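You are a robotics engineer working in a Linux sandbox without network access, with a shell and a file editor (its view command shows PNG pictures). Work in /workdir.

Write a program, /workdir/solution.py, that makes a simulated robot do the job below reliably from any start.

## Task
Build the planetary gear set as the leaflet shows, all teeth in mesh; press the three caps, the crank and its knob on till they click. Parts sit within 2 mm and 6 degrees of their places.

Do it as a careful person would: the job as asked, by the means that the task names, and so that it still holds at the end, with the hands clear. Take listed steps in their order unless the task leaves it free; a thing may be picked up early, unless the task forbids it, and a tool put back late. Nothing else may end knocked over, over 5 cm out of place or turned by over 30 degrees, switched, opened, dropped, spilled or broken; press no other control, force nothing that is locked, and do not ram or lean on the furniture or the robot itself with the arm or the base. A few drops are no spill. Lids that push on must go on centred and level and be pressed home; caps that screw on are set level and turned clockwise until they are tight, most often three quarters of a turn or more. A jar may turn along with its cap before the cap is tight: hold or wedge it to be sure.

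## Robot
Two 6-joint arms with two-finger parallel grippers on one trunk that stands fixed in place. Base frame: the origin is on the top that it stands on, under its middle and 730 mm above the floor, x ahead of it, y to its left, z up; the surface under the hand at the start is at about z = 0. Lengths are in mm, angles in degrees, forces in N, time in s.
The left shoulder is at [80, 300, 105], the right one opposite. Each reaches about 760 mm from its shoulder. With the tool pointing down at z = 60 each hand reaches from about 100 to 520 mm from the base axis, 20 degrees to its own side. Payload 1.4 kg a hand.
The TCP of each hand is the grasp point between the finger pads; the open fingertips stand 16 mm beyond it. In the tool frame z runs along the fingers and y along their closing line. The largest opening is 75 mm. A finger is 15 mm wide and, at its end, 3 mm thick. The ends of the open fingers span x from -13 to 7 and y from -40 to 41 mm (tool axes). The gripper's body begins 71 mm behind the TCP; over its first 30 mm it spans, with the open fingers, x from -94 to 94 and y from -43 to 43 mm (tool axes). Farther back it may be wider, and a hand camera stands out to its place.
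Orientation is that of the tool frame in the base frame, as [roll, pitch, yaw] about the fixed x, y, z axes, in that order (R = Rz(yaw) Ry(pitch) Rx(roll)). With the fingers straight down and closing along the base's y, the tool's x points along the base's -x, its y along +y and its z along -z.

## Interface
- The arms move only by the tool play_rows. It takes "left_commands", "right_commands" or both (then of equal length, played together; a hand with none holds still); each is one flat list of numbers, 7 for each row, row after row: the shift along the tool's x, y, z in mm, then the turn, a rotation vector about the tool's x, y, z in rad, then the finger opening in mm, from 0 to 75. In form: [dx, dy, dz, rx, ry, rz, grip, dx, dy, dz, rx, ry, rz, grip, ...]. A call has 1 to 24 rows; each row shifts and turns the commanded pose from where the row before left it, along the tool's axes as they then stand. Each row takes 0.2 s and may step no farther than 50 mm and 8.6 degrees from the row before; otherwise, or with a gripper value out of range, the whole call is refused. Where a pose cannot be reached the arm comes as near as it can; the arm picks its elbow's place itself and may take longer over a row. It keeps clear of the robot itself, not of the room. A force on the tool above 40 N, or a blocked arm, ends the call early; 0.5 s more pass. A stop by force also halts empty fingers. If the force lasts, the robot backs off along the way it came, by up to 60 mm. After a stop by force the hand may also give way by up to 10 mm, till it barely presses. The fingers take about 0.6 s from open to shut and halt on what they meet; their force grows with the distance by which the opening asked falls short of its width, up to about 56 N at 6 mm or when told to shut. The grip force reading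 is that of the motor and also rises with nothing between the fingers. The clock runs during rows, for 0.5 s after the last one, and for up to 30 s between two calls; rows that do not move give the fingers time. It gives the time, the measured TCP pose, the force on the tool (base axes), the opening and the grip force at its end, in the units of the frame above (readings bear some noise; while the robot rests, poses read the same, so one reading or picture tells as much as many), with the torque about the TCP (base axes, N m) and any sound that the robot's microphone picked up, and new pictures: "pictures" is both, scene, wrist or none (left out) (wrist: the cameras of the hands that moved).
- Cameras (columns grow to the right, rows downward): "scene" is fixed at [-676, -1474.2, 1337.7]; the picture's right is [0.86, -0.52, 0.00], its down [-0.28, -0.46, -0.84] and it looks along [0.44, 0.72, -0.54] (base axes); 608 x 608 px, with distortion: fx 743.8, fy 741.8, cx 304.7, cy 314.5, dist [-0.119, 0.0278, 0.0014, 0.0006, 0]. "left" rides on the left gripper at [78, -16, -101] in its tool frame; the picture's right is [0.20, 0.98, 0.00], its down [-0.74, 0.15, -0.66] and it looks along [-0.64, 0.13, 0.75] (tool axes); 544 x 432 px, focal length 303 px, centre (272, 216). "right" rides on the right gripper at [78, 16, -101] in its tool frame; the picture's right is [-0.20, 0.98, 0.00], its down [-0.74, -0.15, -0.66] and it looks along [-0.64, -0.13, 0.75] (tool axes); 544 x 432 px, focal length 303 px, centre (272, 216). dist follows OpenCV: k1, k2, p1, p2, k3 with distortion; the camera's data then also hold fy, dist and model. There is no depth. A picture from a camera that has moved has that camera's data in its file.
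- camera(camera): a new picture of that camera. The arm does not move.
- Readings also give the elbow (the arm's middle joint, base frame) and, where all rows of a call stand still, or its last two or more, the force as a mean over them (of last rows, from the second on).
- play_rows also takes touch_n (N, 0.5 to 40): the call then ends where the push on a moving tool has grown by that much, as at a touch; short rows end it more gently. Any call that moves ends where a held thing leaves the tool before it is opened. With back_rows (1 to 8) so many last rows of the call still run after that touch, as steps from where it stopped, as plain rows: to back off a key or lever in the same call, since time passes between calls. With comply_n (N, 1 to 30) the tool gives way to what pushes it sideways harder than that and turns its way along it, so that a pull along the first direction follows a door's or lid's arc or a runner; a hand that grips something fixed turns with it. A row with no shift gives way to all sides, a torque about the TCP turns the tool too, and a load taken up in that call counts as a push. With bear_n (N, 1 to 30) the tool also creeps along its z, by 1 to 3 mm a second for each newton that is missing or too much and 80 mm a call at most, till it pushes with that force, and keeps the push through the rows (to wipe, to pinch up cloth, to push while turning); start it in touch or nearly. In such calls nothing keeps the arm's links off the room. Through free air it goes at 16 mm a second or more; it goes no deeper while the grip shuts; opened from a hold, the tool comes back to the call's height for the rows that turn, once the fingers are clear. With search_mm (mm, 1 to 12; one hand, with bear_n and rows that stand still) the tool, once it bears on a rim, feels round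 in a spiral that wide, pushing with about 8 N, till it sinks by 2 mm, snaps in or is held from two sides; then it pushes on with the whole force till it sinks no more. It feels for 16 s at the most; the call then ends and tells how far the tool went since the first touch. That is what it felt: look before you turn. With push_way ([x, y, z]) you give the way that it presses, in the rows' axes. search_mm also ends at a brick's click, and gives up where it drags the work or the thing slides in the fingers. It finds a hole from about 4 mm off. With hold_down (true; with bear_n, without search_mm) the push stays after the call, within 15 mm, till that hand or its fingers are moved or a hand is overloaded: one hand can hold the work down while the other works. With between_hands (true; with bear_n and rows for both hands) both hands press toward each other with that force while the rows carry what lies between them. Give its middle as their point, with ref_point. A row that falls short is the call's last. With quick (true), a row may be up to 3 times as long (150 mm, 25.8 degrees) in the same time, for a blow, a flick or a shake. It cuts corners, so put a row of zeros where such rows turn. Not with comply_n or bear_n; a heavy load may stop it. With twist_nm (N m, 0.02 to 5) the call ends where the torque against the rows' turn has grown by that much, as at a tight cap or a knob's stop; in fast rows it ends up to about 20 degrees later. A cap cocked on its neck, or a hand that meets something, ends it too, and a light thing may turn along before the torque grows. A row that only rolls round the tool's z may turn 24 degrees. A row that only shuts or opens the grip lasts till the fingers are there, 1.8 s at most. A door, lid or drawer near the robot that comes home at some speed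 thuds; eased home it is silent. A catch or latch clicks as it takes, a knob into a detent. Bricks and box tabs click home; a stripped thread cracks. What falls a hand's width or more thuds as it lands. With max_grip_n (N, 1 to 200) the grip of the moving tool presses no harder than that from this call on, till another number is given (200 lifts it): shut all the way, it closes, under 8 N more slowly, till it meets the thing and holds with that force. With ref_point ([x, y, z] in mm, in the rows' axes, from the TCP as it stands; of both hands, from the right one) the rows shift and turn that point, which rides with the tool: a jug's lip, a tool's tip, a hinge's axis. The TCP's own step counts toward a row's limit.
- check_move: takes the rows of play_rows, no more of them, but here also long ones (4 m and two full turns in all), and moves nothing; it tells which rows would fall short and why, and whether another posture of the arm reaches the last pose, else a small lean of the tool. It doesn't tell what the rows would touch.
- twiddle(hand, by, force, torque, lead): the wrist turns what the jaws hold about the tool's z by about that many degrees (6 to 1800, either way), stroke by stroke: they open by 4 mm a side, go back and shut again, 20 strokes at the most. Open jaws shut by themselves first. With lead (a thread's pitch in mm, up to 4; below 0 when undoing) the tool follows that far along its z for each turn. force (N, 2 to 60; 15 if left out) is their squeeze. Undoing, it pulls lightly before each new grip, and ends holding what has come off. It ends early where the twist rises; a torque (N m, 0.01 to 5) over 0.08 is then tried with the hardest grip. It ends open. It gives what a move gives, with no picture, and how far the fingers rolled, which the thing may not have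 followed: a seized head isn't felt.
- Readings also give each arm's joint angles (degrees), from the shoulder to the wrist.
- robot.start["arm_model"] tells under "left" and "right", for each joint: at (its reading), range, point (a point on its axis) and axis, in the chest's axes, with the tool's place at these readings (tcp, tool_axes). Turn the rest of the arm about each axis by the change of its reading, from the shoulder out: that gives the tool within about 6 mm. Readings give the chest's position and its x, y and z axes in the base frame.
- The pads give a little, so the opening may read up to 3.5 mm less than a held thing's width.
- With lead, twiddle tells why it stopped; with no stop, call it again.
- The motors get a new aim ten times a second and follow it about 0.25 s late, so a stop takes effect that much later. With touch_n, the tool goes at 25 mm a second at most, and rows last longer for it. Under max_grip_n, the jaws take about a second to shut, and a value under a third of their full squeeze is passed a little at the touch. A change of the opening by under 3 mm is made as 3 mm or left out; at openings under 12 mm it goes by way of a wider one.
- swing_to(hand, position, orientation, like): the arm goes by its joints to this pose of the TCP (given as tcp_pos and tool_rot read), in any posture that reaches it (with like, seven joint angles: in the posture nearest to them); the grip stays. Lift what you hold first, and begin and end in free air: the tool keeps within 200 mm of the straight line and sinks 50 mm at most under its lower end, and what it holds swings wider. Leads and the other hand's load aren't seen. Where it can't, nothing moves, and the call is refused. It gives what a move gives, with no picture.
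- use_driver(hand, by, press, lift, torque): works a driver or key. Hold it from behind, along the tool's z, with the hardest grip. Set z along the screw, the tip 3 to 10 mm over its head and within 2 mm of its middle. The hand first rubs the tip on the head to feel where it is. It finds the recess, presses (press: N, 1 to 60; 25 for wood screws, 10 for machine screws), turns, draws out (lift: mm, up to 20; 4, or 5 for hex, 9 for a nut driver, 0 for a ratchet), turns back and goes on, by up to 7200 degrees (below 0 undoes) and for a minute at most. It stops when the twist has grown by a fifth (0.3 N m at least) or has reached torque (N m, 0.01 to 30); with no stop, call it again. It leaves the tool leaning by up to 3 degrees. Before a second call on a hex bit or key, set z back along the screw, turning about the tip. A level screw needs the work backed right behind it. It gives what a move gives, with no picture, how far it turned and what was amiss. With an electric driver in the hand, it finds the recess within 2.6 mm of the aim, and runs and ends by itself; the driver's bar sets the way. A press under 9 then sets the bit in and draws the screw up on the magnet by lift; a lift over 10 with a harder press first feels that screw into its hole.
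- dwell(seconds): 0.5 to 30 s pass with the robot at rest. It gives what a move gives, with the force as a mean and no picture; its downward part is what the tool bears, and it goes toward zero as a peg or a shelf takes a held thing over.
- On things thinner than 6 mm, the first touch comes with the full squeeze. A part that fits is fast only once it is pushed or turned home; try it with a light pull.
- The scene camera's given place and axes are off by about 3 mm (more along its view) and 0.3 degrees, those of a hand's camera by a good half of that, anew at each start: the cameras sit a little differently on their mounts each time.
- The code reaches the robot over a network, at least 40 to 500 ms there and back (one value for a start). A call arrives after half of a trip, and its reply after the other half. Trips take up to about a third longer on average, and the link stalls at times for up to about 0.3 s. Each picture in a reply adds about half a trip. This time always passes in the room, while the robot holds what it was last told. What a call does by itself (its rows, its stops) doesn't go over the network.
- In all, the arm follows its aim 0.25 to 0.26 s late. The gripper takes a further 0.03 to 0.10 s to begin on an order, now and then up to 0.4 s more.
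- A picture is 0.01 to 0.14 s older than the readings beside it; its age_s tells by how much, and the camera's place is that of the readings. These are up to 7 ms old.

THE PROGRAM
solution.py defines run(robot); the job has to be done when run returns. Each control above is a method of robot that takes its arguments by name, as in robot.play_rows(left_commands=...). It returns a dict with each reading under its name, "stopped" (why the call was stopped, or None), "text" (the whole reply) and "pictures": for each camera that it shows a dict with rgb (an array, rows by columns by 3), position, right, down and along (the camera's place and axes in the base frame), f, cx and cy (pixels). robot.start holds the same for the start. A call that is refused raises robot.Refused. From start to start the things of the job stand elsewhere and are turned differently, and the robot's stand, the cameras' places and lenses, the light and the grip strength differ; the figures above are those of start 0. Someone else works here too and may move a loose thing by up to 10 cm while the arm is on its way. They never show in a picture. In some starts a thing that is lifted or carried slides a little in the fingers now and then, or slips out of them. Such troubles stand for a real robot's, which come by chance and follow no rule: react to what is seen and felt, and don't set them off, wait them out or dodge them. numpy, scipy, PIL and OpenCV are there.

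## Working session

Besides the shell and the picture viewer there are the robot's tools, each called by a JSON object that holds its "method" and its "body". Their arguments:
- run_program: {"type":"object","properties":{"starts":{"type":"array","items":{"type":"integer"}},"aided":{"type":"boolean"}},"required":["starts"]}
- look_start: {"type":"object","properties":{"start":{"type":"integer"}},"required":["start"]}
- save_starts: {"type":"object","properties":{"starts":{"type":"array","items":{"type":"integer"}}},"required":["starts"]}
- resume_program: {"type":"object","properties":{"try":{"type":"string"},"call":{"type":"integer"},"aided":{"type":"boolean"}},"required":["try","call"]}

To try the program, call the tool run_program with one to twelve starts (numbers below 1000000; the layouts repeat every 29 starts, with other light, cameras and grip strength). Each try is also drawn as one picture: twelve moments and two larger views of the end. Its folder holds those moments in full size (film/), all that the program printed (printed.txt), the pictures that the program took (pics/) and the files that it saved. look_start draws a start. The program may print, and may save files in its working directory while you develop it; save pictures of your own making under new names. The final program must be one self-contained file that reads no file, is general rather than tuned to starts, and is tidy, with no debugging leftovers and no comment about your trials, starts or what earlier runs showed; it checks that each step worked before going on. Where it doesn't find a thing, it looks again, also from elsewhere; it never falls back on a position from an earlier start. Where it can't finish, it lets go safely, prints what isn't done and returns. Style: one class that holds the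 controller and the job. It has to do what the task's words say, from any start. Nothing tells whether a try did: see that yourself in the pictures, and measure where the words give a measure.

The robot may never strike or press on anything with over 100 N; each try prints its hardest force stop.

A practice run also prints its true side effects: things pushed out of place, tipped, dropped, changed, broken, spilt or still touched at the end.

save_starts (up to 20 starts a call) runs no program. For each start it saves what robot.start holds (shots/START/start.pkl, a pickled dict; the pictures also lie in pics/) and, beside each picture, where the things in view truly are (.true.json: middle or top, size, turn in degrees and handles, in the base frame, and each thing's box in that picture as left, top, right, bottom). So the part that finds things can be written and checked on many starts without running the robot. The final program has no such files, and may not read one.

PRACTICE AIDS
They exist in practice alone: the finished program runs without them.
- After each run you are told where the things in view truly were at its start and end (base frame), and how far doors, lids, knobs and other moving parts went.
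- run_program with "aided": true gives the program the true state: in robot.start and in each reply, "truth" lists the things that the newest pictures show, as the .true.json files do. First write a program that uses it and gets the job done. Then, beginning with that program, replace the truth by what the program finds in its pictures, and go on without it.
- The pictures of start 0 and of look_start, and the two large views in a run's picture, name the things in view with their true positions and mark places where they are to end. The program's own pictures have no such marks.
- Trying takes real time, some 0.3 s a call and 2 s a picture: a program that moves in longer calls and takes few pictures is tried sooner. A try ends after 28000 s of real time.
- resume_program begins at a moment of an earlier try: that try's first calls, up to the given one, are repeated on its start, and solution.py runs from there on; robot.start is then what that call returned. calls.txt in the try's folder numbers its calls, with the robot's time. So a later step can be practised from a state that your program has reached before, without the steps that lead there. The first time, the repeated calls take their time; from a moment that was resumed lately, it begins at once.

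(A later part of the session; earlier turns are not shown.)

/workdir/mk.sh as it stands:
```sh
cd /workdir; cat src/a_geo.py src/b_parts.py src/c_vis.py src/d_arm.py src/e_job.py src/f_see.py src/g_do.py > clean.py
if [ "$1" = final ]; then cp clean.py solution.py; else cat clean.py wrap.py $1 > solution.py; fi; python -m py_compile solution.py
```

```bash
cd /workdir && cat src/e_job.py
```

```text
# ---------------------------------------------------------------- the job

LIFT, GAPE, SLACKEN = 45.0, 14.0, 6.0
RELAY_COST = 6
SIDEWAYS = np.array([0.5, 0.5, 0, 0.5, 0.5, 0.5])
CELL, GRID_START, GRID_SIZE = 8.0, np.array([-80, -720, 0]), (112, 181, 42)
# The robot's own mast and shoulders.
ROBOT_POSTS = np.array([(0, 0, 0, 60, 800), (60, 300, 0, 72, 220), (60, -300, 0, 72, 220)], float)
LOW_AIR = (0, 0, 0, 2000, 32)
# How far a part may be from where it is expected: before the calibration, after it, and in a close look.
ROUGH, FAIR, FINE = (20, 20, 12, 3, 3, 15), (8, 8, 3, 1.2, 1.2, 15), (4, 4, 0.4, 0.25, 0.25, 8)
# Postures to look from: distance and bearing from the shoulder (outward above zero), and the opening.
OUTLOOKS = [(300, 12, 75), (335, -15, 0), (335, -42, 0), (270, -66, 0), (200, -42, 75), (135, -8, 0), (230, 35, 75)]
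PARKING = (230, 35)


class Setback(Exception):
    """A step did not work out; the job may go on from a new look."""


class Lost(Setback):
    """Something has to be looked for all over the table."""


class Moved(Setback):
    """Something is elsewhere now."""


class Awkward(Setback):
    """The part has to be gripped anew."""


class GearBuilder:
    """Surveys the table, then fetches, fits and checks the parts one by one."""

    def __init__(self, robot):
        self.robot = robot
        self.arms = [Record(name=name, side=side, errors=np.zeros(len(ERROR_SPREAD)), stand=np.eye(4), grip=75.0,
                            held=None, parked=False) for name, side in SIDES.items()]
        self.take_readings(robot.start)
        for arm in self.arms:
            arm.aim = arm.read
            arm.mount = arm.given_mount = inverse(arm.read) @ camera_pose(robot.start["pictures"][arm.name])
        self.base, self.mat = None, Record(pose=np.eye(4))
        self.loose, self.fitted, self.sightings, self.shunned = [], [], [], []
        self.room = np.full(GRID_SIZE, 500.0)
        self.surveys = self.clicks = 0

    # ------------------------------------------------------------ moving

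    def take_readings(self, reply):
        self.reply = reply
        for arm in self.arms:
            rotation = Rotation.from_euler("xyz", reply[f"{arm.name}_tool_rot"], degrees=True).as_matrix()
            arm.read, arm.opening = pose(reply[f"{arm.name}_tcp_pos"], rotation), reply[f"{arm.name}_opening"]
            arm.force = np.array(reply[f"{arm.name}_wrist_force"])

    def tool(self, arm, joints=None):
        """Where the tool truly is, now or at these joint readings."""
        joints = joints_for(arm.side, arm.read) if joints is None else joints
        return arm.stand @ chain(arm.side, joints + bending(arm.side, joints) @ arm.errors[:10])[2]

    def joints_to_read(self, arm, tool):
        """The joint readings at which the tool is truly at this pose."""
        joints = true = joints_for(arm.side, inverse(arm.stand) @ tool)
        if np.isnan(true).any():
            raise Setback(f"a pose is beyond the {arm.name} arm")
        for _ in range(2):
            joints = true - bending(arm.side, joints) @ arm.errors[:10]
        return joints

    def play(self, arm, path):
        """Moves the arm's aim through poses, given as they would read; tells why it stopped, if it did."""
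        rows = []
        for before, after in zip([arm.aim] + path, path):
            step = offset(after, before)
            count = math.ceil(max(np.linalg.norm(step[:3]) / 40, np.linalg.norm(step[3:]) / 8, 1))
            for k in range(count):
                row = inverse(nudged(before, step * k / count)) @ nudged(before, step * (k + 1) / count)
                rows.append(np.r_[row[:3, 3], np.radians(turn_vector(row)), arm.grip])
        arm.aim = path[-1]
        for first in range(0, len(rows), 24):
            commands = {f"{arm.name}_commands": np.concatenate(rows[first:first + 24]).tolist()}
            self.take_readings(self.robot.play_rows(**commands))
            self.clicks += any(sound in self.reply["text"] for sound in ("snap", "click"))
            if self.reply["stopped"] or "out of reach" in self.reply["text"]:
                arm.aim = arm.read
                return self.reply["stopped"] or "out of reach"
        return None

    @staticmethod
    def learn_sag(arm, share):
        """In free air: takes a share of the arm's lag to be lasting, so that the aim is where it comes to rest."""
        arm.aim = nudged(arm.aim, share * offset(arm.read, arm.aim))

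    def glide(self, arm, tool, stride=10.0, lasting=0.0):
        """Moves the tool straight to a true pose, allowing for the share of the present lag that will last."""
        goal = chain(arm.side, self.joints_to_read(arm, tool))[2]
        step = offset(nudged(goal, lasting * offset(arm.aim, arm.read)), arm.aim)
        count = math.ceil(max(np.linalg.norm(step[:3]) / stride, np.linalg.norm(step[3:]) / 4, 1))
        return self.play(arm, [nudged(arm.aim, step * (k + 1) / count) for k in range(count)])

    def settle(self, arm, tool, tolerance=0.5):
        """Corrects the lag of the soft joints until the tool is at a true pose."""
        for _ in range(14):
            step = offset(tool, self.tool(arm))
            if math.hypot(*step[:2]) < tolerance and abs(step[2]) < 2 * tolerance and np.linalg.norm(step[3:]) < 0.6:
                return
            if self.glide(arm, tool, lasting=0.6) or math.dist(arm.aim[:3, 3], arm.read[:3, 3]) > 11:
                self.glide(arm, shift(z=5) @ self.tool(arm))
                raise Setback(f"something is in the way of the {arm.name} hand")
            self.learn_sag(arm, 0.12)

    def set_grip(self, arm, opening):
        arm.grip = float(np.clip(opening, 0, 75))
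        self.play(arm, [arm.aim])

    def press(self, arm, force):
        """Pushes straight down with the fingertips and eases off again; the soft joints are the spring."""
        joints = joints_for(arm.side, arm.read)
        places, axes, tool = chain(arm.side, joints)
        torques = -force * np.cross(axes, apply(tool, [0, 0, 13]) - places)[:, 2]
        strain = np.clip(joints + 1.06 * torques / STIFFNESS, LOWEST + 1, HIGHEST - 1) - joints
        path = [chain(arm.side, joints + share * strain)[2] for share in np.linspace(0.2, 1, int(force / 2.5))]
        if not self.play(arm, path + path[-1:] * 3):
            self.play(arm, path[-2::-2] + path[:1])
            self.play(arm, [arm.read])

    def rise(self, arm, height):
        """Lifts the tool straight up, as far toward that height as the arm allows."""
        goals = [shift(z=share * height) @ self.tool(arm) for share in (1, 0.8, 0.6, 0.4, 0.2)]
        for goal in goals:
            if self.margins(arm, goal).min() > 1:
                self.glide(arm, goal, 8, SIDEWAYS)
                return

    def travel(self, arm, joints):
        """Takes the arm to these joint readings by the lowest way that is clear; the other arm parks first."""
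        for other in self.arms:
            if other is not arm and self.surveys:
                self.park(other)
        arm.parked = False
        ends, posts = (joints_for(arm.side, arm.read), joints), np.vstack([self.posts(arm.held), LOW_AIR])
        wanted = min(14, *self.clearance(arm, ends, posts) - 1)
        routes = [np.array(start + end[::-1]) for start in self.ways_out(arm, ends[0])
                  for end in self.ways_out(arm, ends[1])]
        lengths = [np.cumsum(np.r_[0, np.abs(np.diff(route, axis=0) * [1.3, 1.3, 1.3, 1, 1, 0.7]).max(axis=1) + 1e-6])
                   for route in routes]
        best, best_gap = None, -np.inf
        for route, length in sorted(zip(routes, lengths), key=lambda pair: pair[1][-1]):
            count = math.ceil(length[-1] / (2.6 if arm.held else 3.4)) + 1
            share = np.arange(1, count + 1) / count
            along = length[-1] * (share - 0.4 * np.sin(2 * np.pi * share) / (2 * np.pi))
            postures = np.array([np.interp(along, length, column) for column in route.T]).T
            gap = self.clearance(arm, postures, posts).min()
            if gap > best_gap:
                best, best_gap = postures, gap
            if gap >= wanted:
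                break
        stopped = self.play(arm, [chain(arm.side, posture)[2] for posture in best])
        if stopped:
            self.shunned.append((arm, self.tool(arm, joints)))
            raise Setback(f"the {arm.name} arm did not get there ({stopped})")
        self.learn_sag(arm, 0.3)

    def ways_out(self, arm, joints):
        """Ways from a posture up into free air, as lists of postures."""
        ways = [[joints]]
        higher = joints_for(arm.side, shift(z=30) @ chain(arm.side, joints)[2])
        if np.all((higher > LOWEST + 1) & (higher < HIGHEST - 1)):
            ways.append([joints, higher])
        drawn_in = np.r_[joints[0], 0, 93, 80, 90, joints[5]]
        return ways + [ways[-1] + [ways[-1][-1] + share * (drawn_in - ways[-1][-1])] for share in (0.25, 0.55, 1)]

    def outlook(self, arm, distance, bearing, yaw=0):
        """The joint readings that hold the hand high over the table, its camera looking down and ahead."""
        x, y = circle(distance, 1, 60, 300, bearing)[0]
        tool = tool_at(x, arm.side * y, 160, arm.side * (bearing + yaw), distance / 28 - 5)
        return joints_for(arm.side, tool)

    def park(self, arm):
        if not arm.parked:
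            arm.parked = True
            self.travel(arm, self.outlook(arm, *PARKING))
            arm.parked = True

    # ------------------------------------------------------------ keeping clear

    def posts(self, without=None):
        parts = [self.base] * (self.base is not None) + self.fitted + self.loose
        return np.vstack([ROBOT_POSTS] + [posts_of(part.kind, self.place_of(part))
                                          for part in parts if part is not without])

    def place_of(self, part):
        return self.base.pose @ part.seat if any(part is other for other in self.fitted) else part.pose

    def gaps(self, tools, balls, posts):
        """For each tool pose, how far the balls stay from the table and the posts, and from all else."""
        points = np.einsum("nij,bj->nbi", tools[:, :3, :3], balls[:, :3]) + tools[:, None, :3, 3]
        low, high = points.min(axis=(0, 1))[:2], points.max(axis=(0, 1))[:2]
        reach = (posts[:, 2] + posts[:, 3] + balls[:, 3].max() + 30)[:, None]
        near = np.all((posts[:, :2] > low - reach) & (posts[:, :2] < high + reach), axis=1)
        hard = np.minimum(points[..., 2], distances(points, posts[near]) if near.any() else np.inf)
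        soft = ndimage.map_coordinates(self.room, np.moveaxis((points - GRID_START) / CELL, -1, 0), order=1,
                                       mode="nearest")
        return (hard - balls[:, 3]).min(axis=1), (soft - balls[:, 3]).min(axis=1)

    def clearance(self, arm, postures, posts):
        """How far the hand and its load stay from everything, in each of these postures."""
        balls = [finger_balls(*sorted([arm.opening, max(arm.grip, arm.opening * (arm.held is not None))])),
                 body_balls(arm.side)]
        if arm.held:
            points = arm.held.kind.shape.points
            balls.append(np.pad(apply(arm.in_hand, points[::max(1, len(points) // 70)]), ((0, 0), (0, 1))))
        return np.minimum(*self.gaps(np.array([self.tool(arm, posture) for posture in postures]),
                                     np.vstack(balls), posts))

    def margins(self, arm, tools):
        """How far each joint stays from its ends at these true tool poses."""
        joints = joints_for(arm.side, inverse(arm.stand) @ tools) - arm.errors[:6]
        return np.nan_to_num(np.minimum(joints - LOWEST, HIGHEST - joints), nan=-99)

    def effort(self, arm, tools, openings, lift, posts):
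        """The cost of working at each tool pose, coming from so far above it; infinite where it can't be done."""
        shape, tools = tools.shape[:-2], tools.reshape(-1, 4, 4)
        margins = np.minimum(self.margins(arm, tools), self.margins(arm, shift(z=lift) @ tools))
        usable = (margins.min(axis=1) > 2.5) & (np.abs(tools[:, 2, 1]) < 0.15) & (tools[:, 2, 2] < -0.3)
        cost, tools = np.full(len(tools), np.inf), tools[usable]
        if len(tools):
            tips, tips_room = self.gaps(tools, finger_balls(*openings), posts)
            body, body_room = self.gaps(tools, body_balls(arm.side), posts)
            room = np.minimum(tips_room, body_room)
            total = ((np.degrees(np.arccos(np.minimum(-tools[:, 2, 2], 1))) / 22) ** 2
                     + 4 * ramp((margins[usable] * [1, 1, 1, 2.5, 1, 1]).min(axis=1), 16, 2) ** 2
                     + 2 * ramp(tips, 3, 0.5) ** 2 + 6 * ramp(body, 22, 2) ** 2 + (np.maximum(22 - room, 0) / 7) ** 2)
            for other, tool in self.shunned:
                apart = (np.linalg.norm(tools[:, :3, 3] - tool[:3, 3], axis=1) / 80
                         + np.linalg.norm(tools[:, :3, :3] - tool[:3, :3], axis=(1, 2)) / 0.9)
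                total += 5 * (other is arm) * ramp(apart, 1.5, 0.5)
            cost[usable] = np.where((tips > 0.3) & (body > 2), total, np.inf)
        return cost.reshape(shape)

    # ------------------------------------------------------------ looking

    def look(self, arm):
        picture = self.robot.camera(camera=arm.name)["pictures"][arm.name]
        arm.read = camera_pose(picture) @ inverse(arm.given_mount)
        view = develop(picture)
        view.arm, view.joints, view.opening = arm, joints_for(arm.side, arm.read), arm.opening
        self.aim(view)
        return view

    def aim(self, view):
        """Gives a view its pose by the newest calibration, and the mask of what the hand hides in it."""
        view.tool = self.tool(view.arm, view.joints)
        view.pose = view.tool @ view.arm.mount
        mask = cover(view, fingers(view.opening), view.tool)
        view.hand = grown(mask, 5)
        view.hand[250:] = grown(mask, 15)[250:]
        view.hand[325:] = 1
        view.hidden = view.hand
        if view.arm.held:
            load = cover(view, view.arm.held.kind.shape, view.tool @ view.arm.in_hand)
            view.hidden = np.maximum(view.hand, grown(load, 5))

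    def calibrate_mount(self, arm, views):
        """Finds how the camera truly sits on the hand, from the fingers' outlines."""
        steps = []
        for view in views:
            hand = Record(shape=fingers(view.opening), colour="finger")
            below = np.zeros_like(view.hidden)
            below[290:] = 1
            fit = match(view, [member(hand, below)], view.tool, (2, 2, 2, 0.2, 0.2, 0.2), (10, 6, 4, 2.5, 2, 2))
            if fit and fit.share > 0.5 and view.opening > 50:
                steps.append(offset(inverse(fit.pose) @ view.pose, arm.mount))
        if steps:
            arm.mount = nudged(arm.mount, np.median(steps, axis=0))
```

```bash
cd /workdir && cat src/f_see.py
```

```text
    def sight(self, view, mark, seen, information):
        """Keeps a sighting of a mark, something that lies flat on the table, to calibrate the arms by."""
        lever = np.eye(6)
        lever[:3, 3:] = np.radians(np.cross(np.eye(3), seen[:3, 3] - view.tool[:3, 3] - [0, 0, 150])).T
        noise = lever @ np.diag([0.35, 0.35, 0.25, 0.1, 0.1, 0.12]) ** 2 @ lever.T
        self.sightings.append(Record(
            arm=view.arm, joints=view.joints, bending=bending(view.arm.side, view.joints), mark=mark,
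            relative=inverse(view.pose) @ seen, information=blurred(information, noise)))

    def sight_mat(self, view):
        fit = match_grid(view, heading(self.mat.pose))
        if fit:
            self.sight(view, self.mat, fit.pose, fit.information)
        return fit

    def sight_part(self, view, part, fit):
        seen = nudged(fit.pose, np.linalg.solve(fit.information + np.diag(np.repeat([15.0, 8], 3) ** -2), fit.pull))
        part.mark = part.mark or Record(pose=at_rest(part.kind, fit.pose))
        sight = np.r_[unit(seen[:3, 3] - view.pose[:3, 3]), 0, 0, 0]
        noise = np.diag([0, 0, 0, 0.4, 0.4, 0.2 if part.kind.period > 30 else 100]) ** 2 + 2 * np.outer(sight, sight)
        self.sight(view, part.mark, nearest_copy(part.kind, seen, part.mark.pose, twins=True),
                   blurred(fit.information, noise))

    def calibrate(self, softnesses=(400, 40, 12)):
        """Solves for the arms' errors and the marks' places that explain all sightings best."""
        marks = {id(sighting.mark): sighting.mark for sighting in self.sightings}
        count = len(ERROR_SPREAD)
        columns = {key: 2 * count + 3 * index + np.arange(3) for index, key in enumerate(marks)}
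        for softness in softnesses:
            stiffness = np.r_[np.tile(ERROR_SPREAD ** -2.0, 2), np.full(3 * len(marks), 1e-3)]
            normal = np.diag(stiffness)
            right = -stiffness * np.r_[self.arms[0].errors, self.arms[1].errors, np.zeros(3 * len(marks))]
            for sighting in self.sightings:
                arm = sighting.arm
                places, axes, tool = chain(arm.side, sighting.joints + sighting.bending @ arm.errors[:10])
                seen = tool @ arm.mount @ sighting.relative
                places, axes = np.vstack([places, np.zeros((2, 3))]), np.vstack([axes, np.eye(2, 3)])
                twists = np.c_[np.radians(np.cross(axes, seen[:3, 3] - places)), axes].T
                slopes = np.c_[twists[:, :6] @ sighting.bending, np.eye(6, 3), twists[:, 6:], -np.eye(6)[:, [0, 1, 5]]]
                miss = offset(sighting.mark.pose, arm.stand @ seen)
                weight = sighting.information / (1 + miss @ sighting.information @ miss / softness)
                index = np.r_[count * (arm is self.arms[1]) + np.arange(count), columns[id(sighting.mark)]]
                normal[np.ix_(index, index)] += slopes.T @ weight @ slopes
                right[index] += slopes.T @ weight @ miss
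            step = np.linalg.solve(normal, right)
            for arm, change in zip(self.arms, step[:2 * count].reshape(2, -1)):
                arm.errors = arm.errors + change
                arm.stand = nudged(np.eye(4), np.r_[arm.errors[10:], 0])
            for key, mark in marks.items():
                x, y, yaw = step[columns[key]]
                mark.pose = nudged(mark.pose, np.array([x, y, 0, 0, 0, yaw]))

    @staticmethod
    def likeliest_twin(view, part, place, hidden):
        """Adds what this view tells of a part's detail; gives the turn that all views so far ask for."""
        if not part.kind.detail:
            return np.eye(4)
        part.evidence = part.evidence + twin_evidence(view, part.kind, place, hidden)
        best = int(np.argmax(part.evidence))
        part.evidence = np.roll(part.evidence, -best)
        return part.kind.twins[best]

    # ------------------------------------------------------------ surveying

    def survey(self):
        """Looks over the table with both hands, each time from other places, and lists what lies there."""
        views, aside = [], wrap(13.0 * self.surveys, 30)
        for arm in self.arms:
            for distance, bearing, opening in OUTLOOKS:
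                arm.grip = arm.grip if arm.held else opening
                self.travel(arm, self.outlook(arm, distance, bearing + aside, 2 * aside))
                views.append(self.look(arm))
            if not self.surveys:
                self.calibrate_mount(arm, views[-len(OUTLOOKS):])
        arm.parked = self.arms[0].parked = True
        self.surveys += 1
        for view in sorted(views, key=lambda view: -likeness(view, "mat").mean()):
            self.aim(view)
            if self.sight_mat(view):
                self.calibrate()
        self.loose = [arm.held for arm in self.arms if arm.held]
        wanted = [BASE] * (not self.fitted) + STEPS[len(self.fitted):]
        for kind in (BASE, RING, CARRIER, SUN, CRANK, PLANET, CAP, KNOB):
            count = sum(other is kind for other in wanted) - sum(part.kind is kind for part in self.loose)
            if count:
                self.loose += self.gather(views, kind, count)
        for view in views:
            self.aim(view)
        if self.fitted:
            for view in sorted(views, key=lambda view: -shows(view, BASE, self.base.pose)):
                if self.follow_set(view, FAIR) or self.search_set(view):
                    break
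        else:
            self.base = next((part for part in self.loose if part.kind is BASE), None)
            self.loose = [part for part in self.loose if part is not self.base]
        for part in self.loose + [self.base] * (self.base is not None and not self.fitted):
            if part.mark:
                part.pose = nearest_copy(part.kind, part.mark.pose, part.pose, twins=True)
        self.map_room(views)

    def gather(self, views, kind, count):
        """The likeliest parts of a kind in these views, up to the count; each find betters the calibration."""
        parts, gate = [], 70 if kind.period >= 10 and kind is not PLANET else 22
        for view in views:
            self.aim(view)
            known = len(self.sightings)
            for fit in detect(view, kind, ROUGH):
                found = Record(kind=kind, pose=at_rest(kind, fit.pose), mark=None, score=0.0,
                               evidence=np.zeros(len(kind.twins)))
                if self.fitted and math.dist(middle_of(found)[:2], self.base.pose[:2, 3]) < 65:
                    continue
                part = min(parts, key=lambda part: math.dist(middle_of(part), middle_of(found)), default=None)
                if part is None or math.dist(middle_of(part), middle_of(found)) > gate:
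                    part = found
                    parts.append(part)
                grounded = on_table(view, kind, fit.pose)
                part.score += fit.score ** 2 * (0.08 + grounded)
                seen = nearest_copy(kind, fit.pose, part.pose, twins=True)
                part.pose = part.pose @ self.likeliest_twin(view, part, seen, view.hidden)
                if grounded > 0.6 and fit.score > 0.55 and tilt(fit.pose) < 30:
                    self.sight_part(view, part, fit)
            if len(self.sightings) > known:
                self.calibrate()
                for part in parts:
                    if part.mark:
                        part.pose = nearest_copy(kind, part.mark.pose, part.pose, twins=True)
        return sorted(parts, key=lambda part: -part.score)[:count]

    def map_room(self, views):
        """Maps how far each point is from what is not the job's: the leaflets behind the mat, and all else.

        Wherever no view shows mat or wood, something may stand that rises as steeply as a leaflet.
        """
        cells = np.moveaxis(np.indices(GRID_SIZE[:2] + (1,)), 0, -1)[:, :, 0] * CELL + GRID_START
        mat, wood = np.zeros((2,) + GRID_SIZE[:2])
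        for view in views:
            spots = project(view, cells)
            shown = (sample(view.hidden, spots, 1.0) < 0.1) & (apply(inverse(view.pose), cells)[..., 2] > 50)
            for seen, colour in ((mat, "mat"), (wood, "wood")):
                np.maximum(seen, shown * sample(cv2.blur(likeness(view, colour), (5, 5)), spots), out=seen)
        labels = ndimage.label(ndimage.binary_opening(mat > 0.6, iterations=2))[0]
        green = labels == np.argmax(np.bincount(labels.ravel())[1:], axis=0) + 1 if labels.any() else labels == 0
        x = cells[..., 0]
        far = np.percentile((x * green).max(axis=0)[green.any(axis=0)], 60)
        own = distances(cells, self.posts() * [1, 1, 1, 1, 0] + [0, 0, 0, 0, 100]) < 16
        free = ndimage.binary_opening((mat + wood > 0.6) | own | (x < 170), iterations=2, border_value=1)
        heights = np.maximum(np.minimum(2.1 * CELL * ndimage.distance_transform_edt(~free), 135),
                             np.minimum(2.1 * (x - far), 280) * ~free)
        self.room = CELL * ndimage.distance_transform_edt(np.arange(1, GRID_SIZE[2] + 1) * CELL > heights[..., None])

    # ------------------------------------------------------------ close looks

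    def inspect(self, arm):
        """Takes a picture and brings up to date the load, the calibration, the set and the loose parts in it."""
        view = self.look(arm)
        if arm.held:
            self.follow_load(view)
        self.sight_mat(view)
        parts = [part for part in self.loose if part is not arm.held and shows(view, part.kind, part.pose) > 0.3
                 and math.dist(middle_of(part), view.pose[:3, 3]) < 330]
        fits = [(part, self.follow_part(view, part)) for part in parts]
        if shows(view, BASE, self.base.pose) > 0.2:
            fits.append((self.base, self.follow_set(view, FAIR)))
        fits = [(part, fit) for part, fit in fits if fit]
        for part, fit in fits:
            if part.mark and math.dist(part.mark.pose[:2, 3], fit.pose[:2, 3]) > 12:
                part.mark = None
            if tilt(fit.pose) < 30:
                self.sight_part(view, part, fit)
        before = view.pose
        self.calibrate((40, 12))
        self.aim(view)
        view.seen = []
        for part, fit in fits:
            place = view.pose @ inverse(before) @ fit.pose
            part.pose = at_rest(part.kind, place)
            if self.follow_set(view, FINE) if part is self.base else self.fix_part(view, part, place):
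                view.seen.append(part)
        return view

    def follow_part(self, view, part):
        """The fit of a loose part near where it was last seen."""
        turns = (0, 1 / 3, -1 / 3) if 0 < part.kind.period <= 30 else (0,)
        return best_match(view, part.kind, [part.pose @ spin(2, part.kind.period * share) for share in turns], FAIR)

    def fix_part(self, view, part, place):
        """Takes a loose part's pose from a close fit that starts at this place."""
        fit = match(view, [member(part.kind, view.hidden)], place, FINE, (2.5, 2, 2), expected=part.pose)
        if fit:
            part.pose = at_rest(part.kind, fit.pose @ self.likeliest_twin(view, part, fit.pose, view.hidden))
        return fit

    def members(self, view, place):
        """The base and the parts on it, each with the mask of what may hide it."""
        group, hidden = [], view.hidden
        for part in self.fitted[::-1]:
            play = (0.4 if part.kind is RING else 0.2, 3.0 if part.kind.period else 0.01)
            group.insert(0, member(part.kind, hidden, part.seat, play, part.home[:2, 3]))
            hidden = np.maximum(hidden, grown(cover(view, part.kind.shape, place @ part.seat), 3))
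        return [member(BASE, hidden)] + group

    def match_set(self, view, start, slack):
        """The fit of the base with all that is on it, if it convinces."""
        group = self.members(view, start)
        fit = match(view, group, start, slack, (2.5, 2, 2) if slack is FINE else (12, 8, 5, 3, 2, 2))
        if fit and fit.count > 60 and fit.share > 0.5 and group[0].share > 0.45:
            fit.group = group
            return fit
        return None

    def follow_set(self, view, slack):
        """Takes the pose of the base, and how its parts are turned, from this view."""
        fit = self.match_set(view, self.base.pose, slack)
        if fit and slack is FINE:
            for part, one in zip(self.fitted, fit.group[1:]):
                if one.count > 20 and one.share > 0.55:
                    part.seat = one.seat
                    part.seat = part.seat @ self.likeliest_twin(view, part, fit.pose @ part.seat, one.hidden)
        if fit:
            self.base.pose = fit.pose if slack is FINE else at_rest(BASE, fit.pose)
        if fit and slack is FINE and len(self.fitted) < 2:
            self.base.pose = fit.pose @ self.likeliest_twin(view, self.base, fit.pose, view.hidden)
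        return fit

    def search_set(self, view):
        """Looks for the set all over this view, in case it has been moved."""
        starts = [pose(found.pose[:3, 3] * [1, 1, 0]) @ spin(2, heading(self.base.pose) + angle)
                  for found in detect(view, RING if self.fitted else BASE, ROUGH) for angle in range(-50, 61, 10)]
        fits = [fit for fit in (self.match_set(view, start, FAIR) for start in starts) if fit]
        if fits:
            best = max(fits, key=lambda fit: fit.count - abs(wrap(heading(fit.pose) - heading(self.base.pose))) / 3)
            self.base.pose, self.base.mark = at_rest(BASE, best.pose), None
            self.base.evidence = 0 * self.base.evidence
        return bool(fits)

    def follow_load(self, view):
        """Measures how the held part sits in the fingers; it may have slid or swung in them."""
        arm, kind = view.arm, view.arm.held.kind
        pads = view.tool @ shift(z=10)
        seat = shift(z=-10) @ arm.gripped
        last = view.tool @ arm.in_hand @ inverse(seat)

        def attempt(start, slack):
            return match(view, [member(kind, view.hand, seat)], start, slack, axes=pads[:3, :3], expected=pads)

        fit = attempt(last, (1.0, 0.4, 0.4, 0.7, 1.5, 2.5))
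        if not fit or fit.share < 0.55 or math.dist(fit.pose[:3, 3], pads[:3, 3]) > 1.8:
            slips = [shift(x, 0, z) @ spin(1, swing) for x, z in ((0, 0), (0, 4), (5, 0), (-5, 0))
                     for swing in (0, 12, -12)]
            fits = [attempt(last @ slip, (2, 0.4, 3, 1, 6, 4)) for slip in slips]
            slid = max((other for other in fits if other), key=lambda other: other.count, default=None)
            if slid and (not fit or slid.count > 1.25 * fit.count + 2 or fit.share > 0.55):
                fit, arm.gripped = slid, inverse(view.tool) @ slid.pose @ seat
        if not fit or fit.count < 6:
            raise Setback(f"the {kind.name} does not show in the fingers")
        twin = self.likeliest_twin(view, arm.held, fit.pose @ seat, view.hand)
        arm.in_hand, arm.gripped = inverse(view.tool) @ fit.pose @ seat @ twin, arm.gripped @ twin
        self.aim(view)
        return fit
```

```bash
cd /workdir && cat src/g_do.py; cat wrap.py; cat dbg.py; cat sm.sh sh.py ed.py
```

```text
    # ------------------------------------------------------------ planning

    def seats(self, kind):
        """Where the next part of this kind may sit, in the base's axes."""
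        def on_base(wanted):
            return [part.seat for part in self.fitted if part.kind is wanted]

        pins = [pin for pin in PINS if all(math.dist(pin, seat[:2, 3]) > 10 for seat in on_base(kind))]
        if kind is PLANET:
            return [shift(*pin, PLATE) @ spin(2, 15 + 3 * wrap(heading(on_base(RING)[0]), 10)) for pin in pins]
        if kind is SUN:
            phases = [np.exp(12j * math.radians(15 - heading(seat))) for seat in on_base(PLANET)]
            return [shift(z=PLATE) @ spin(2, np.angle(sum(phases), deg=True) / 12)]
        if kind is CAP:
            return [shift(*pin, 29.7) for pin in pins]
        if kind is CRANK:
            ways = heading(on_base(SUN)[0]) + np.arange(0, 360, 90)
            return [shift(z=41.5) @ spin(2, min(ways, key=lambda way: abs(wrap(way + 90, 120))))]
        if kind is KNOB:
            return [on_base(CRANK)[0] @ shift(CRANK_REACH, 0, 9)]
        return [shift(z=PLATE if kind is RING else 20)]

    def hover(self, seat):
        """How high over a seat a part clears all that stands on the base."""
        tops = [apply(part.seat, part.kind.shape.points)[:, 2].max() for part in self.fitted]
        return max([36.0] + tops) + 15 - seat[2, 3]

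    def table_effort(self, arm, part, tools):
        width = part.kind.width
        return self.effort(arm, tools, (width, width + GAPE), LIFT, self.posts(part))

    def seat_effort(self, arm, part, seat, tools):
        """The cost of fitting a part with these tool poses; a flat line of sight tells little of its place."""
        kind, tools = part.kind, shift(z=part.kind.release) @ tools
        flatness = -tools[..., 2, :3] @ unit(arm.mount[:3, 3])
        return (self.effort(arm, tools, (kind.width, kind.width + SLACKEN), self.hover(seat) - kind.release,
                            self.posts(part)) + (np.maximum(flatness + 0.7, 0) / 0.17) ** 2)

    def free_rests(self, part):
        """Poses on free spots of the table where a part could be put down, as an array of spots by turns."""
        kind = part.kind
        spots = np.array([(x, y, 40) for x in range(200, 441, 40) for y in range(-240, 361, 60)], float)
        radius = np.linalg.norm((kind.shape.points - kind.middle)[:, :2], axis=1).max()
        room = np.minimum(distances(spots * [1, 1, 0], self.posts(part)),
                          self.room[tuple(((spots - GRID_START) / CELL).astype(int).T)]) - radius
        spots = spots[np.argsort(-np.minimum(room, 60) + np.hypot(*(spots[:, :2] - [300, 0]).T) / 20)[:14]]
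        rests = [at_rest(kind, part.pose)] + [rest for rest in kind.rests if abs(tilt(rest) - tilt(part.pose)) > 45]
        turned = [spin(2, yaw) @ shift(*-apply(rest, kind.middle)[:2]) @ rest for rest in rests[:1]
                  for yaw in range(0, 360 if 45 < tilt(rest) < 135 else max(kind.period, 1), 30)]
        return np.array([shift(x, y) @ np.array(turned) for x, y, _ in spots])

    def plan(self, kind):
        """Chooses the part, the arm and the grip; and a place to put it down, if no one grip will do."""
        parts = [part for part in self.loose if part.kind is kind]
        if not parts or not self.base:
            raise Lost(f"the {kind.name if self.base else 'base'} is not to be seen")
        takes = np.array([[self.table_effort(arm, part, part.pose @ kind.grips) for arm in self.arms]
                          for part in parts]) + np.array([2 * ramp(part.score, 0.5, 0) for part in parts])[:, None, None, None]
        gives = np.array([np.min([self.seat_effort(arm, parts[0], seat, self.base.pose @ seat @ kind.grips)
                                  for seat in self.seats(kind)], axis=(0, 1)) for arm in self.arms])
        onward, rests = gives, None
        if (takes + gives[:, None]).min() > takes.min() + gives.min() + RELAY_COST or takes.min() == np.inf:
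            part = parts[np.argmin(takes.min(axis=(1, 2, 3)))]
            rests = self.free_rests(part)
            stops = np.array([np.concatenate([self.table_effort(arm, part, spot[:, None, None] @ kind.grips)
                                              for spot in rests]).min(axis=1) for arm in self.arms])
            for _ in range(2):
                relays = stops + RELAY_COST + (stops + onward[:, None]).min(axis=(0, 2))[:, None]
                onward = np.minimum(gives, relays.min(axis=1))
        total = takes + onward[:, None]
        which, hand, copy, variant = np.unravel_index(np.argmin(total), total.shape)
        if total.min() == np.inf:
            raise Lost(f"no hand can take the {kind.name} to its place")
        direct = gives[hand, variant] <= onward[hand, variant]
        rest = None if direct else rests.reshape(-1, 4, 4)[np.argmin(relays[hand, :, variant])]
        return parts[which], self.arms[hand], kind.grips[copy, variant], rest

    # ------------------------------------------------------------ picking and putting down

    def find(self, arm, part):
        """Looks for a loose part under the hand; tells how far it lies from where it was expected."""
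        expected = part.pose
        view = self.inspect(arm)
        if not any(part is other for other in view.seen):
            others = [middle_of(other) for other in self.loose + self.fitted if other is not part]
            places = [at_rest(part.kind, fit.pose) for fit in detect(view, part.kind, FAIR)]
            places = [place for place in places
                      if all(math.dist(apply(place, part.kind.middle), other) > 12 for other in others)
                      and math.dist(place[:2, 3], self.base.pose[:2, 3]) > 60]
            if not places:
                raise Lost(f"the {part.kind.name} is no longer there")
            place = min(places, key=lambda place: math.dist(place[:3, 3], expected[:3, 3]))
            part.pose, part.mark = nearest_copy(part.kind, place, expected, twins=True), None
            if math.dist(place[:3, 3], expected[:3, 3]) > 25:
                part.evidence = 0 * part.evidence
        step = offset(nearest_copy(part.kind, part.pose, expected) if not part.kind.period else part.pose, expected)
        return np.linalg.norm(step * [1, 1, 1, 0.6, 0.6, 0.6])

    def pick(self, arm, part, grip):
        """Takes a loose part; tells False if it lies otherwise than planned, so that a new plan is due."""
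        kind = part.kind
        arm.grip = kind.width + GAPE
        self.travel(arm, self.joints_to_read(arm, shift(z=LIFT) @ part.pose @ grip))
        for height in (LIFT, 14, 0):
            planned = part.pose
            if height < LIFT:
                self.descend(arm, shift(z=height) @ part.pose @ grip)
            try:
                moved = self.find(arm, part)
            except Lost:
                self.rise(arm, LIFT - height)
                raise
            if not kind.period and tilt(part.pose) < 45:
                part.pose = nearest_copy(kind, part.pose, planned)
            if moved > (20, 8, 4)[(LIFT, 14, 0).index(height)]:
                self.rise(arm, LIFT - height)
                return False
        self.settle(arm, part.pose @ grip, 0.7)
        self.set_grip(arm, 0)
        if not -4.5 < arm.opening - kind.width < 2:
            self.set_grip(arm, kind.width + GAPE)
            self.rise(arm, LIFT)
            raise Setback(f"the fingers did not close on the {kind.name}")
        step = offset(inverse(self.tool(arm)) @ part.pose @ grip, np.eye(4)) * [1, 0, 1, 0, 1, 0]
        arm.held, arm.in_hand, part.mark = part, nudged(np.eye(4), step) @ inverse(grip), None
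        arm.gripped = arm.in_hand
        self.rise(arm, LIFT)
        self.check_hold(arm)
        self.inspect(arm)
        return True

    def descend(self, arm, tool):
        """Goes down to a true pose, with a care for anything in the way."""
        self.settle(arm, shift(z=self.tool(arm)[2, 3] - tool[2, 3]) @ tool, 1.2)
        while self.tool(arm)[2, 3] - tool[2, 3] > 18:
            self.settle(arm, shift(z=self.tool(arm)[2, 3] - tool[2, 3] - 14) @ tool, 2)
        self.settle(arm, tool, 0.8)

    def check_hold(self, arm):
        part = arm.held
        if arm.opening < part.kind.width - 5:
            arm.held = None
            self.loose = [other for other in self.loose if other is not part]
            raise Lost(f"the {part.kind.name} slipped out of the fingers")

    def let_go(self, arm, lift):
        part, arm.held = arm.held, None
        part.pose = self.tool(arm) @ arm.in_hand
        self.set_grip(arm, part.kind.width + SLACKEN)
        self.rise(arm, lift)

    def put_down(self, arm, rests):
        """Puts the held part on the table, in the easiest of these poses."""
        part = arm.held
        tools = np.concatenate([copies(part.kind, rest) for rest in rests]) @ inverse(arm.in_hand)
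        costs = self.table_effort(arm, part, tools)
        if costs.min() == np.inf:
            raise Setback(f"the {part.kind.name} cannot be put down there")
        tool = tools[np.argmin(costs)]
        self.travel(arm, self.joints_to_read(arm, shift(z=LIFT) @ tool))
        self.check_hold(arm)
        self.inspect(arm)
        self.descend(arm, shift(z=3) @ tool)
        self.glide(arm, shift(z=-0.5) @ tool)
        self.let_go(arm, LIFT)
        part.pose = at_rest(part.kind, part.pose)

    # ------------------------------------------------------------ fitting

    def choose_seat(self, arm):
        """The seat, in the base's axes, that the held part gets to most easily."""
        part = arm.held
        options = [(cost, copy) for seat in self.seats(part.kind) for cost, copy in zip(
            self.seat_effort(arm, part, seat, self.base.pose @ copies(part.kind, seat) @ inverse(arm.in_hand)),
            copies(part.kind, seat))]
        cost, seat = min(options, key=lambda option: option[0])
        if cost == np.inf:
            raise Awkward(f"the {part.kind.name} cannot be fitted as it is held")
        return seat

    def over(self, arm, seat, height):
        """The tool pose that holds the load so high over its seat."""
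        return shift(z=height) @ self.base.pose @ seat @ inverse(arm.in_hand)

    def view_set(self, arm):
        view = self.inspect(arm)
        if not any(part is self.base for part in view.seen):
            raise Moved("the set has been moved") if self.search_set(view) else Lost("the set is not to be seen")
        return view

    def line_up(self, arm):
        """Brings the held part just over the place where it starts to fit; gives its seat."""
        kind = arm.held.kind
        for _ in range(4):
            seat = self.choose_seat(arm)
            self.travel(arm, self.joints_to_read(arm, self.over(arm, seat, self.hover(seat))))
            self.check_hold(arm)
            self.view_set(arm)
            seat = self.choose_seat(arm) if self.astray(arm, seat) > 15 else self.nearest_seat(kind, seat)
            if self.astray(arm, seat) < 15:
                break
        else:
            raise Setback(f"the {kind.name} does not come over its place")
        self.descend(arm, self.over(arm, seat, kind.entry + 3.5))
        for _ in range(4):
            self.view_set(arm)
            seat = self.nearest_seat(kind, seat)
            astray = self.astray(arm, seat)
            self.settle(arm, self.over(arm, seat, kind.entry + 2.5), 0.35)
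            if astray < 1.2:
                return seat
        raise Setback(f"the {kind.name} does not line up")

    def nearest_seat(self, kind, seat):
        options = np.concatenate([copies(kind, other) for other in self.seats(kind)])
        return min(options, key=lambda option: np.linalg.norm(offset(option, seat)))

    def astray(self, arm, seat):
        step = offset(self.tool(arm) @ arm.in_hand, self.base.pose @ seat)
        return np.linalg.norm(step * [1, 1, 0, 0.4, 0.4, 0.4])

    def height_over(self, arm, seat):
        return (self.tool(arm) @ arm.in_hand - self.base.pose @ seat)[2, 3]

    def lower(self, arm, seat, end):
        """Lowers the held part toward a height over its seat, working it in where it catches; tells how far it got.

        The aim runs 7 mm ahead of the soft arm at most, which pushes with some 5 N.
        """
        kind, height, wiggles, stalls = arm.held.kind, self.height_over(arm, seat), 0, 0
        while height > end + 1 and stalls < 2:
            stopped = self.glide(arm, self.over(arm, seat, max(end - 2 * stalls - 1, height - 7)), 2.5, SIDEWAYS)
            stalls = stalls + 1 if self.height_over(arm, seat) > height - 1.5 else 0
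            height = self.height_over(arm, seat)
            if stalls and not stopped and height > end + (3 if kind.clicks else 1.5) and wiggles < 3:
                wiggles, stalls = wiggles + 1, 0
                self.wiggle(arm, self.base.pose @ seat @ shift(z=height), 0.4 + 0.8 * wiggles, 3.5 * wiggles)
                height = self.height_over(arm, seat)
        self.play(arm, [nudged(arm.read, offset(arm.aim, arm.read) / 4)])
        return height

    def wiggle(self, arm, axis, radius, angle):
        """Moves the tool round in a small circle and turns it to and fro about a part's axis."""
        centre = pose((arm.read @ inverse(self.tool(arm)) @ axis)[:3, 3])
        self.play(arm, [centre @ shift(*circle(radius * math.sin(math.pi * k / 18) ** 0.5, 1, start=40 * k)[0])
                        @ spin(2, angle * math.sin(math.pi * k / 9)) @ inverse(centre) @ arm.aim
                        for k in range(1, 18)] + [arm.aim])

    def fit_in(self, arm):
        """Puts the held part on its seat, presses it home if it clicks, and lets go."""
        part, kind = arm.held, arm.held.kind
        seat, clicks = self.line_up(arm), self.clicks
        height = self.lower(arm, seat, kind.release)
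        self.base.mark = None
        if height > min(kind.release + 3, kind.entry - 2.5):
            self.rise(arm, self.hover(seat) - height)
            raise Setback(f"the {kind.name} did not go on")
        for force in (20, 28):
            if kind.clicks and self.clicks == clicks:
                self.press(arm, force)
        self.let_go(arm, self.hover(seat) - height - 5)
        self.loose = [other for other in self.loose if other is not part]
        part.seat = part.home = seat
        part.clicked, part.sure, part.arm, part.presses = self.clicks > clicks, False, arm, 0
        self.fitted.append(part)

    def rise_over_seat(self, view, part):
        """How far the highest side of a part's foot stands over its seat; None if it is not there at all."""
        seat = self.base.pose @ part.seat
        fits = [match(view, [member(part.kind, view.hidden)], shift(z=height) @ seat, (0.3, 0.3, 6, 1.5, 1.5, 8),
                      expected=seat) for height in np.arange(0, part.kind.entry + 3, 4)]
        fit = max((fit for fit in fits if fit), key=lambda fit: fit.count, default=None)
        if not fit or fit.share < 0.45:
            return None
        radius = np.abs(part.kind.shape.points[:, 1]).max()
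        return (fit.pose - seat)[2, 3] + radius * math.sin(math.radians(tilt(inverse(seat) @ fit.pose)))

    def check_seat(self, part):
        """Looks how the newest part sits, and presses on it if it is not home."""
        height = self.rise_over_seat(self.view_set(part.arm), part)
        if height is None:
            self.fitted.pop()
            raise Lost(f"the {part.kind.name} is not in its place")
        if height < 1.6 and (part.clicked or not part.kind.clicks or part.presses >= 2):
            part.sure = True
        else:
            self.press_on(part, height)

    def press_on(self, part, height):
        """Presses on top of a part with the empty fingers."""
        kind, clicks = part.kind, self.clicks
        opening, tools = kind.thumbs
        part.presses += 1
        place = self.base.pose @ part.seat
        costs = np.array([self.effort(arm, place @ tools, (opening, opening), self.hover(part.seat), self.posts(part))
                          + 3 * (arm is not part.arm) for arm in self.arms])
        if costs.min() == np.inf:
            raise Setback(f"no hand can press on the {kind.name}")
        hand, *index = np.unravel_index(np.argmin(costs), costs.shape)
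        arm = part.arm = self.arms[hand]

        def above(lift):
            return shift(z=lift) @ self.base.pose @ part.seat @ tools[tuple(index)]

        arm.grip = opening
        self.travel(arm, self.joints_to_read(arm, above(max(height + 12, self.hover(part.seat) - 5))))
        self.view_set(arm)
        self.descend(arm, above(height + 5))
        self.view_set(arm)
        self.settle(arm, above(height + 3))
        self.glide(arm, above(height - 4), 2.5)
        if kind.clicks:
            self.press(arm, 28)
        else:
            self.glide(arm, above(-3), 2.5)
            self.wiggle(arm, place, 1, 8)
        part.clicked |= self.clicks > clicks
        self.base.mark = None
        self.rise(arm, self.hover(part.seat))

    # ------------------------------------------------------------ the whole job

    def next_step(self):
        """Does what comes next for the part whose turn it is."""
        if self.fitted and not self.fitted[-1].sure:
            self.check_seat(self.fitted[-1])
            return
        arm = next((arm for arm in self.arms if arm.held), None)
        if arm is None:
            part, arm, grip, rest = self.plan(STEPS[len(self.fitted)])
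            if not self.pick(arm, part, grip):
                return
            if rest is not None:
                self.put_down(arm, [rest])
                return
        try:
            self.fit_in(arm)
        except Awkward:
            self.put_down(arm, self.free_rests(arm.held).reshape(-1, 4, 4))

    def done(self):
        return sum(part.sure for part in self.fitted)

    def build(self):
        tries, lost = 0, not self.surveys
        while self.done() < len(STEPS) and tries < 10:
            done = self.done()
            try:
                if lost:
                    self.survey()
                lost = False
                self.next_step()
            except Setback as setback:
                print(f"Setback: {setback}")
                lost = lost or isinstance(setback, Lost)
            tries = 0 if self.done() > done else tries + 1
        for arm in self.arms:
            if arm.held:
                self.let_go(arm, 20)
            self.park(arm)


def run(robot):
    GearBuilder(robot).build()


# ======== dev wrapper ========
import re,pickle,time,traceback,sys,os
np.set_printoptions(precision=2,suppress=True,linewidth=200)
G=GearBuilder
class Proxy:
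    def __init__(s,r): s.r=r; s.start=r.start; s.Refused=r.Refused; s.log=[{k:v for k,v in r.start.items() if k!='pictures'}]; s.n=0; s.t=0; s.verbose=1
    def __getattr__(s,name):
        def f(**k):
            rep=getattr(s.r,name)(**k); s.n+=1; s.t=rep.get('clock',s.t)
            s.log.append(dict({a:b for a,b in rep.items() if a!='pictures'},_name=name,_args=k,_cam={a:b for p in rep.get('pictures',{}).values() for a,b in p.items() if a!='rgb'}))
            if name=='play_rows':
                h='left' if 'left_commands' in k else 'right'
                extra=[l for l in rep['text'].split('\n') if ':' not in l or not l.startswith(('left','right','chest','clock'))]
                extra=[l for l in extra if l.strip() and not l.startswith('stops so far')]
                if 'bear_n' in k or extra or rep['stopped']:
                    say('     ',[a for a in k if 'comm' not in a],len(k[h+'_commands'])//7,'z',rep[h+'_tcp_pos'][2],'F',rep[h+'_wrist_force'],'o',rep[h+'_opening'],rep['stopped'] or '',' | '.join(extra)[:330])
            return rep
        return f
P=None; OUT=None
def say(*a): print(f'[{P.n} {P.t:.0f}]',*a,file=OUT,flush=True)
def fp(m): return f'({m[0,3]:.1f},{m[1,3]:.1f},{m[2,3]:.1f} h{heading(m):.1f} t{tilt(m):.1f})'
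def ft(m): return f'({m[0,3]:.0f},{m[1,3]:.0f},{m[2,3]:.0f} yaw{heading(m@DOWN):.0f} pitch{math.degrees(math.asin(-m[2,0])):.0f})'
def hook(name,before=None,after=None):
    f=getattr(G,name)
    def g(self,*a,**k):
        if before: before(self,*a,**k)
        r=f(self,*a,**k)
        if after: after(self,r,*a,**k)
        return r
    setattr(G,name,g)
def a_survey(s,r):
    say('SURVEY',s.surveys,'sightings',len(s.sightings),'cpu',round(time.process_time()))
    for p in [s.base]*(s.base is not None)+s.loose: say('   ',p.kind.name,fp(p.pose),round(p.score,2),p.evidence if p.kind.detail else '')
    for a in s.arms: say('   ',a.name,a.errors,offset(a.mount,a.given_mount))
hook('survey',after=a_survey)
hook('sight_mat',after=lambda s,r,v: s.surveys and s.base and say('  mat',r and np.r_[r.pose[2,3],turn_vector(r.pose@inverse(s.mat.pose))]))
hook('plan',after=lambda s,r,k: say('PLAN',k.name,fp(r[0].pose),r[1].name,ft(r[0].pose@r[2]),'rest',None if r[3] is None else fp(r[3]),'cpu',round(time.process_time())))
hook('find',after=lambda s,r,a,p: say('  find',fp(p.pose),'moved %.1f'%r,p.evidence if p.kind.detail else ''))
def b_load(s,v): s._ih=v.arm.in_hand; s._gr=v.arm.gripped
hook('follow_load',b_load,lambda s,r,v: say('  load',offset(v.arm.in_hand@inverse(s._ih)@shift(z=10),shift(z=10)),f'{r.share:.2f}/{r.count}','SLID' if np.abs(v.arm.gripped-s._gr).max()>1e-6 else '',v.arm.held.evidence if v.arm.held.kind.detail else ''))
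hook('follow_set',after=lambda s,r,v,sl: (sl is FINE or not r) and s.base and math.dist(v.tool[:2,3],s.base.pose[:2,3])<90 and say('  set',fp(s.base.pose),r and ' '.join(f'{o.share:.2f}/{o.count}' for o in r.group),[round(heading(p.seat),1) for p in s.fitted if p.kind.period],s.base.evidence if len(s.fitted)<2 else ''))
hook('line_up',after=lambda s,r,a: say('  lined',fp(r),ft(s.tool(a)),offset(s.tool(a)@a.in_hand,s.base.pose@r)))
hook('lower',after=lambda s,r,a,seat,e: say('  lowered %.1f'%r,offset(s.tool(a)@a.in_hand,s.base.pose@seat)))
hook('rise_over_seat',after=lambda s,r,v,p: say('SEAT',p.kind.name,r and round(r,1),p.clicked))
hook('press',lambda s,a,f: setattr(s,'_z',(a.read,s.clicks)),lambda s,r,a,f: say('  press',f,'F',P.log[-3].get(a.name+'_mean force'),'peak',(np.array(P.log[-3][a.name+'_tcp_pos'])-s._z[0][:3,3]).round(1),'after',offset(a.read,s._z[0]).round(1),'SNAP'*(s.clicks>s._z[1])))
hook('wiggle',lambda s,a,ax,r,an: say('  wiggle',r,an,a.force,a.read[2,3]))
hook('press_on',lambda s,p,h: say('PRESS_ON',p.kind.name,h))
ROOMS={}
class PK(pickle.Pickler):
    def persistent_id(s,o):
        for i,k in enumerate(KINDS):
            if o is k: return i
        if o is P: return -1
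        if isinstance(o,np.ndarray) and o.shape==GRID_SIZE:
            if id(o) not in ROOMS: ROOMS[id(o)]=(f'room{len(ROOMS)}.npy',o); np.save(ROOMS[id(o)][0],o.astype('f2'))
            return ROOMS[id(o)][0]
def loadstate(f):
    class UP(pickle.Unpickler):
        def persistent_load(s,i): return np.load(os.path.dirname(f)+'/'+i).astype(float) if isinstance(i,str) else P if i<0 else KINDS[i]
    g=G.__new__(G); g.__dict__=UP(open(f,'rb')).load(); return g
def ckpt(s,tag):
    d=dict(s.__dict__); d['reply']={k:v for k,v in d['reply'].items() if k!='pictures'}
    if type(P.r).__name__!='Replay': PK(open(f'{tag}{P.n}.pkl','wb')).dump(d)
hook('next_step',lambda s:ckpt(s,'state')); hook('look',lambda s,a:ckpt(s,'look'))
RESUME=None
def real_run(robot):
    if RESUME:
        g=loadstate(RESUME); P.n=int(re.findall(r'\d+',RESUME)[-1]); P.log=P.log*(P.n+1)
    else: g=G(robot)
    main(g)
def main(g): g.build()
def run(robot):
    global P,OUT,print
    P=Proxy(robot); OUT=open('dev.txt','w'); import builtins
    def print(*a,**k):
        builtins.print(*a,**k)
        if 'file' not in k: builtins.print(f'[{P.n}] >>',*a,file=OUT,flush=True)
    try: real_run(P)
    except Exception: print('CRASH',traceback.format_exc()[-90:]); builtins.print(traceback.format_exc(),file=OUT)
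    finally:
        say('END cpu',round(time.process_time()))
        if type(robot).__name__!='Replay': pickle.dump(P.log,open('log.pkl','wb'))
import glob,json,os
exec(open('/workdir/clean.py').read()+open('/workdir/wrap.py').read())
from pic import pics,rundir
src=open('/workdir/off.py').read(); exec(src[src.index('def sheet'):src.index('def svviews')])
class Replay:
    Refused=Exception
    def __init__(s,run,n): s.run=run; s.n=n; s.log=pickle.load(open(run+'/log.pkl','rb')); s.start=s.log[0]; s.files=pics(run)
    def picture(s,n):
        f=s.files[n]; d=json.load(open(f[:-3]+'json')); d['rgb']=cv2.imread(f)[...,::-1].copy(); d.update(s.log[n].get('_cam',{})); return d
    def camera(s,camera):
        s.n+=1
        while s.n not in s.files: s.n+=1
        return {'pictures':{camera:s.picture(s.n)}}
    def play_rows(s,**k):
        if s.log[s.n+1]['_name']=='play_rows': s.n+=1
        n=s.n
        while s.log[n].get('_name','play_rows')!='play_rows': n-=1
        return s.log[n]
def at(run,n):
    "state before camera call n -> g, arm"
    global P,OUT
    run=rundir(run); r=Replay(run,n-1); P=Proxy(r); P.n=n-1; OUT=sys.stdout
    g=loadstate(f'{run}/look{n-1}.pkl'); return g,g.arms['right' in r.files[n]]
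def looks(run): return sorted(pics(rundir(run)))
def gray(v,m,box,size=420):
    w=Record(**v.__dict__); w.image=np.dstack([m*255]*3); return w
def show(run,n,size=390,half=55,inspect=True,gam=.75):
    global OUT
    n=max(k for k in looks(run) if k<=n); g,arm=at(run,n); OUT=open('/dev/null','w')
    try: v=g.inspect(arm) if inspect else g.look(arm)
    except Setback as e: g,arm=at(run,n); OUT=open('/dev/null','w'); v=g.look(arm)
    items=[(fingers(v.opening),v.tool,v.hand*0)]
    if arm.held: items.append((arm.held.kind.shape,v.tool@arm.in_hand,v.hand))
    else: items+=[(p.kind.shape,p.pose,v.hidden) for p in g.loose if math.dist(p.pose[:3,3],v.tool[:3,3])<90]
    if g.base and math.dist(g.base.pose[:2,3],v.tool[:2,3])<90:
        M=g.members(v,g.base.pose); items+=[(m.kind.shape,g.base.pose@m.seat,m.hidden) for m in M]
    c=project(v,apply(v.tool,[0,0,14])); return overlay(v,items,size,np.r_[c-half,c+half],gam,f'{run} {n}')
# sm.sh RUN.START [from] [to] [all]
d=$(ls -d /workdir/runs/$(printf %03d ${1%.*})_start${1#*.}); awk -v a=${2:-0} -v b=${3:-99999} '{n=substr($1,2)+0} n>=a && n<=b' $d/dev.txt | { if [ -n "$4" ]; then grep -E "$4"; else grep -v -E "\]   (load|set|find|mat) |\]     [a-z]"; fi; } | sed 's/stopped in row.*/STOP/; s/planet //; s/ gear//; s/ t0.0)/)/g; s/,0.0 h/ h/; s/ rest None//; s/ cpu.*//' | cut -c1-${W:-170}
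"sh.py cols half RUN.START n n ..."
from dbg import *
ims=[]
for a in sys.argv[3:]:
    if '.' in a: run=a
    else: ims.append(show(run,int(a),1560//int(sys.argv[1]),int(sys.argv[2])))
sheet(ims,int(sys.argv[1]))
def sub(f,a,b,n=1):
    f='/workdir/'+f; s=open(f).read(); assert a in s,(f,a); open(f,'w').write(s.replace(a,b) if n==0 else s.replace(a,b,n))
def between(f,a,b,new):
    f='/workdir/'+f; s=open(f).read(); i=s.index(a); j=s.index(b,i) if b else len(s); open(f,'w').write(s[:i]+new+s[j:])
A,B,C,D,E,F,G=['src/'+n+'.py' for n in('a_geo','b_parts','c_vis','d_arm','e_job','f_see','g_do')]
```

```bash
cd /workdir && sh mk.sh
```

```text
(no output)
```

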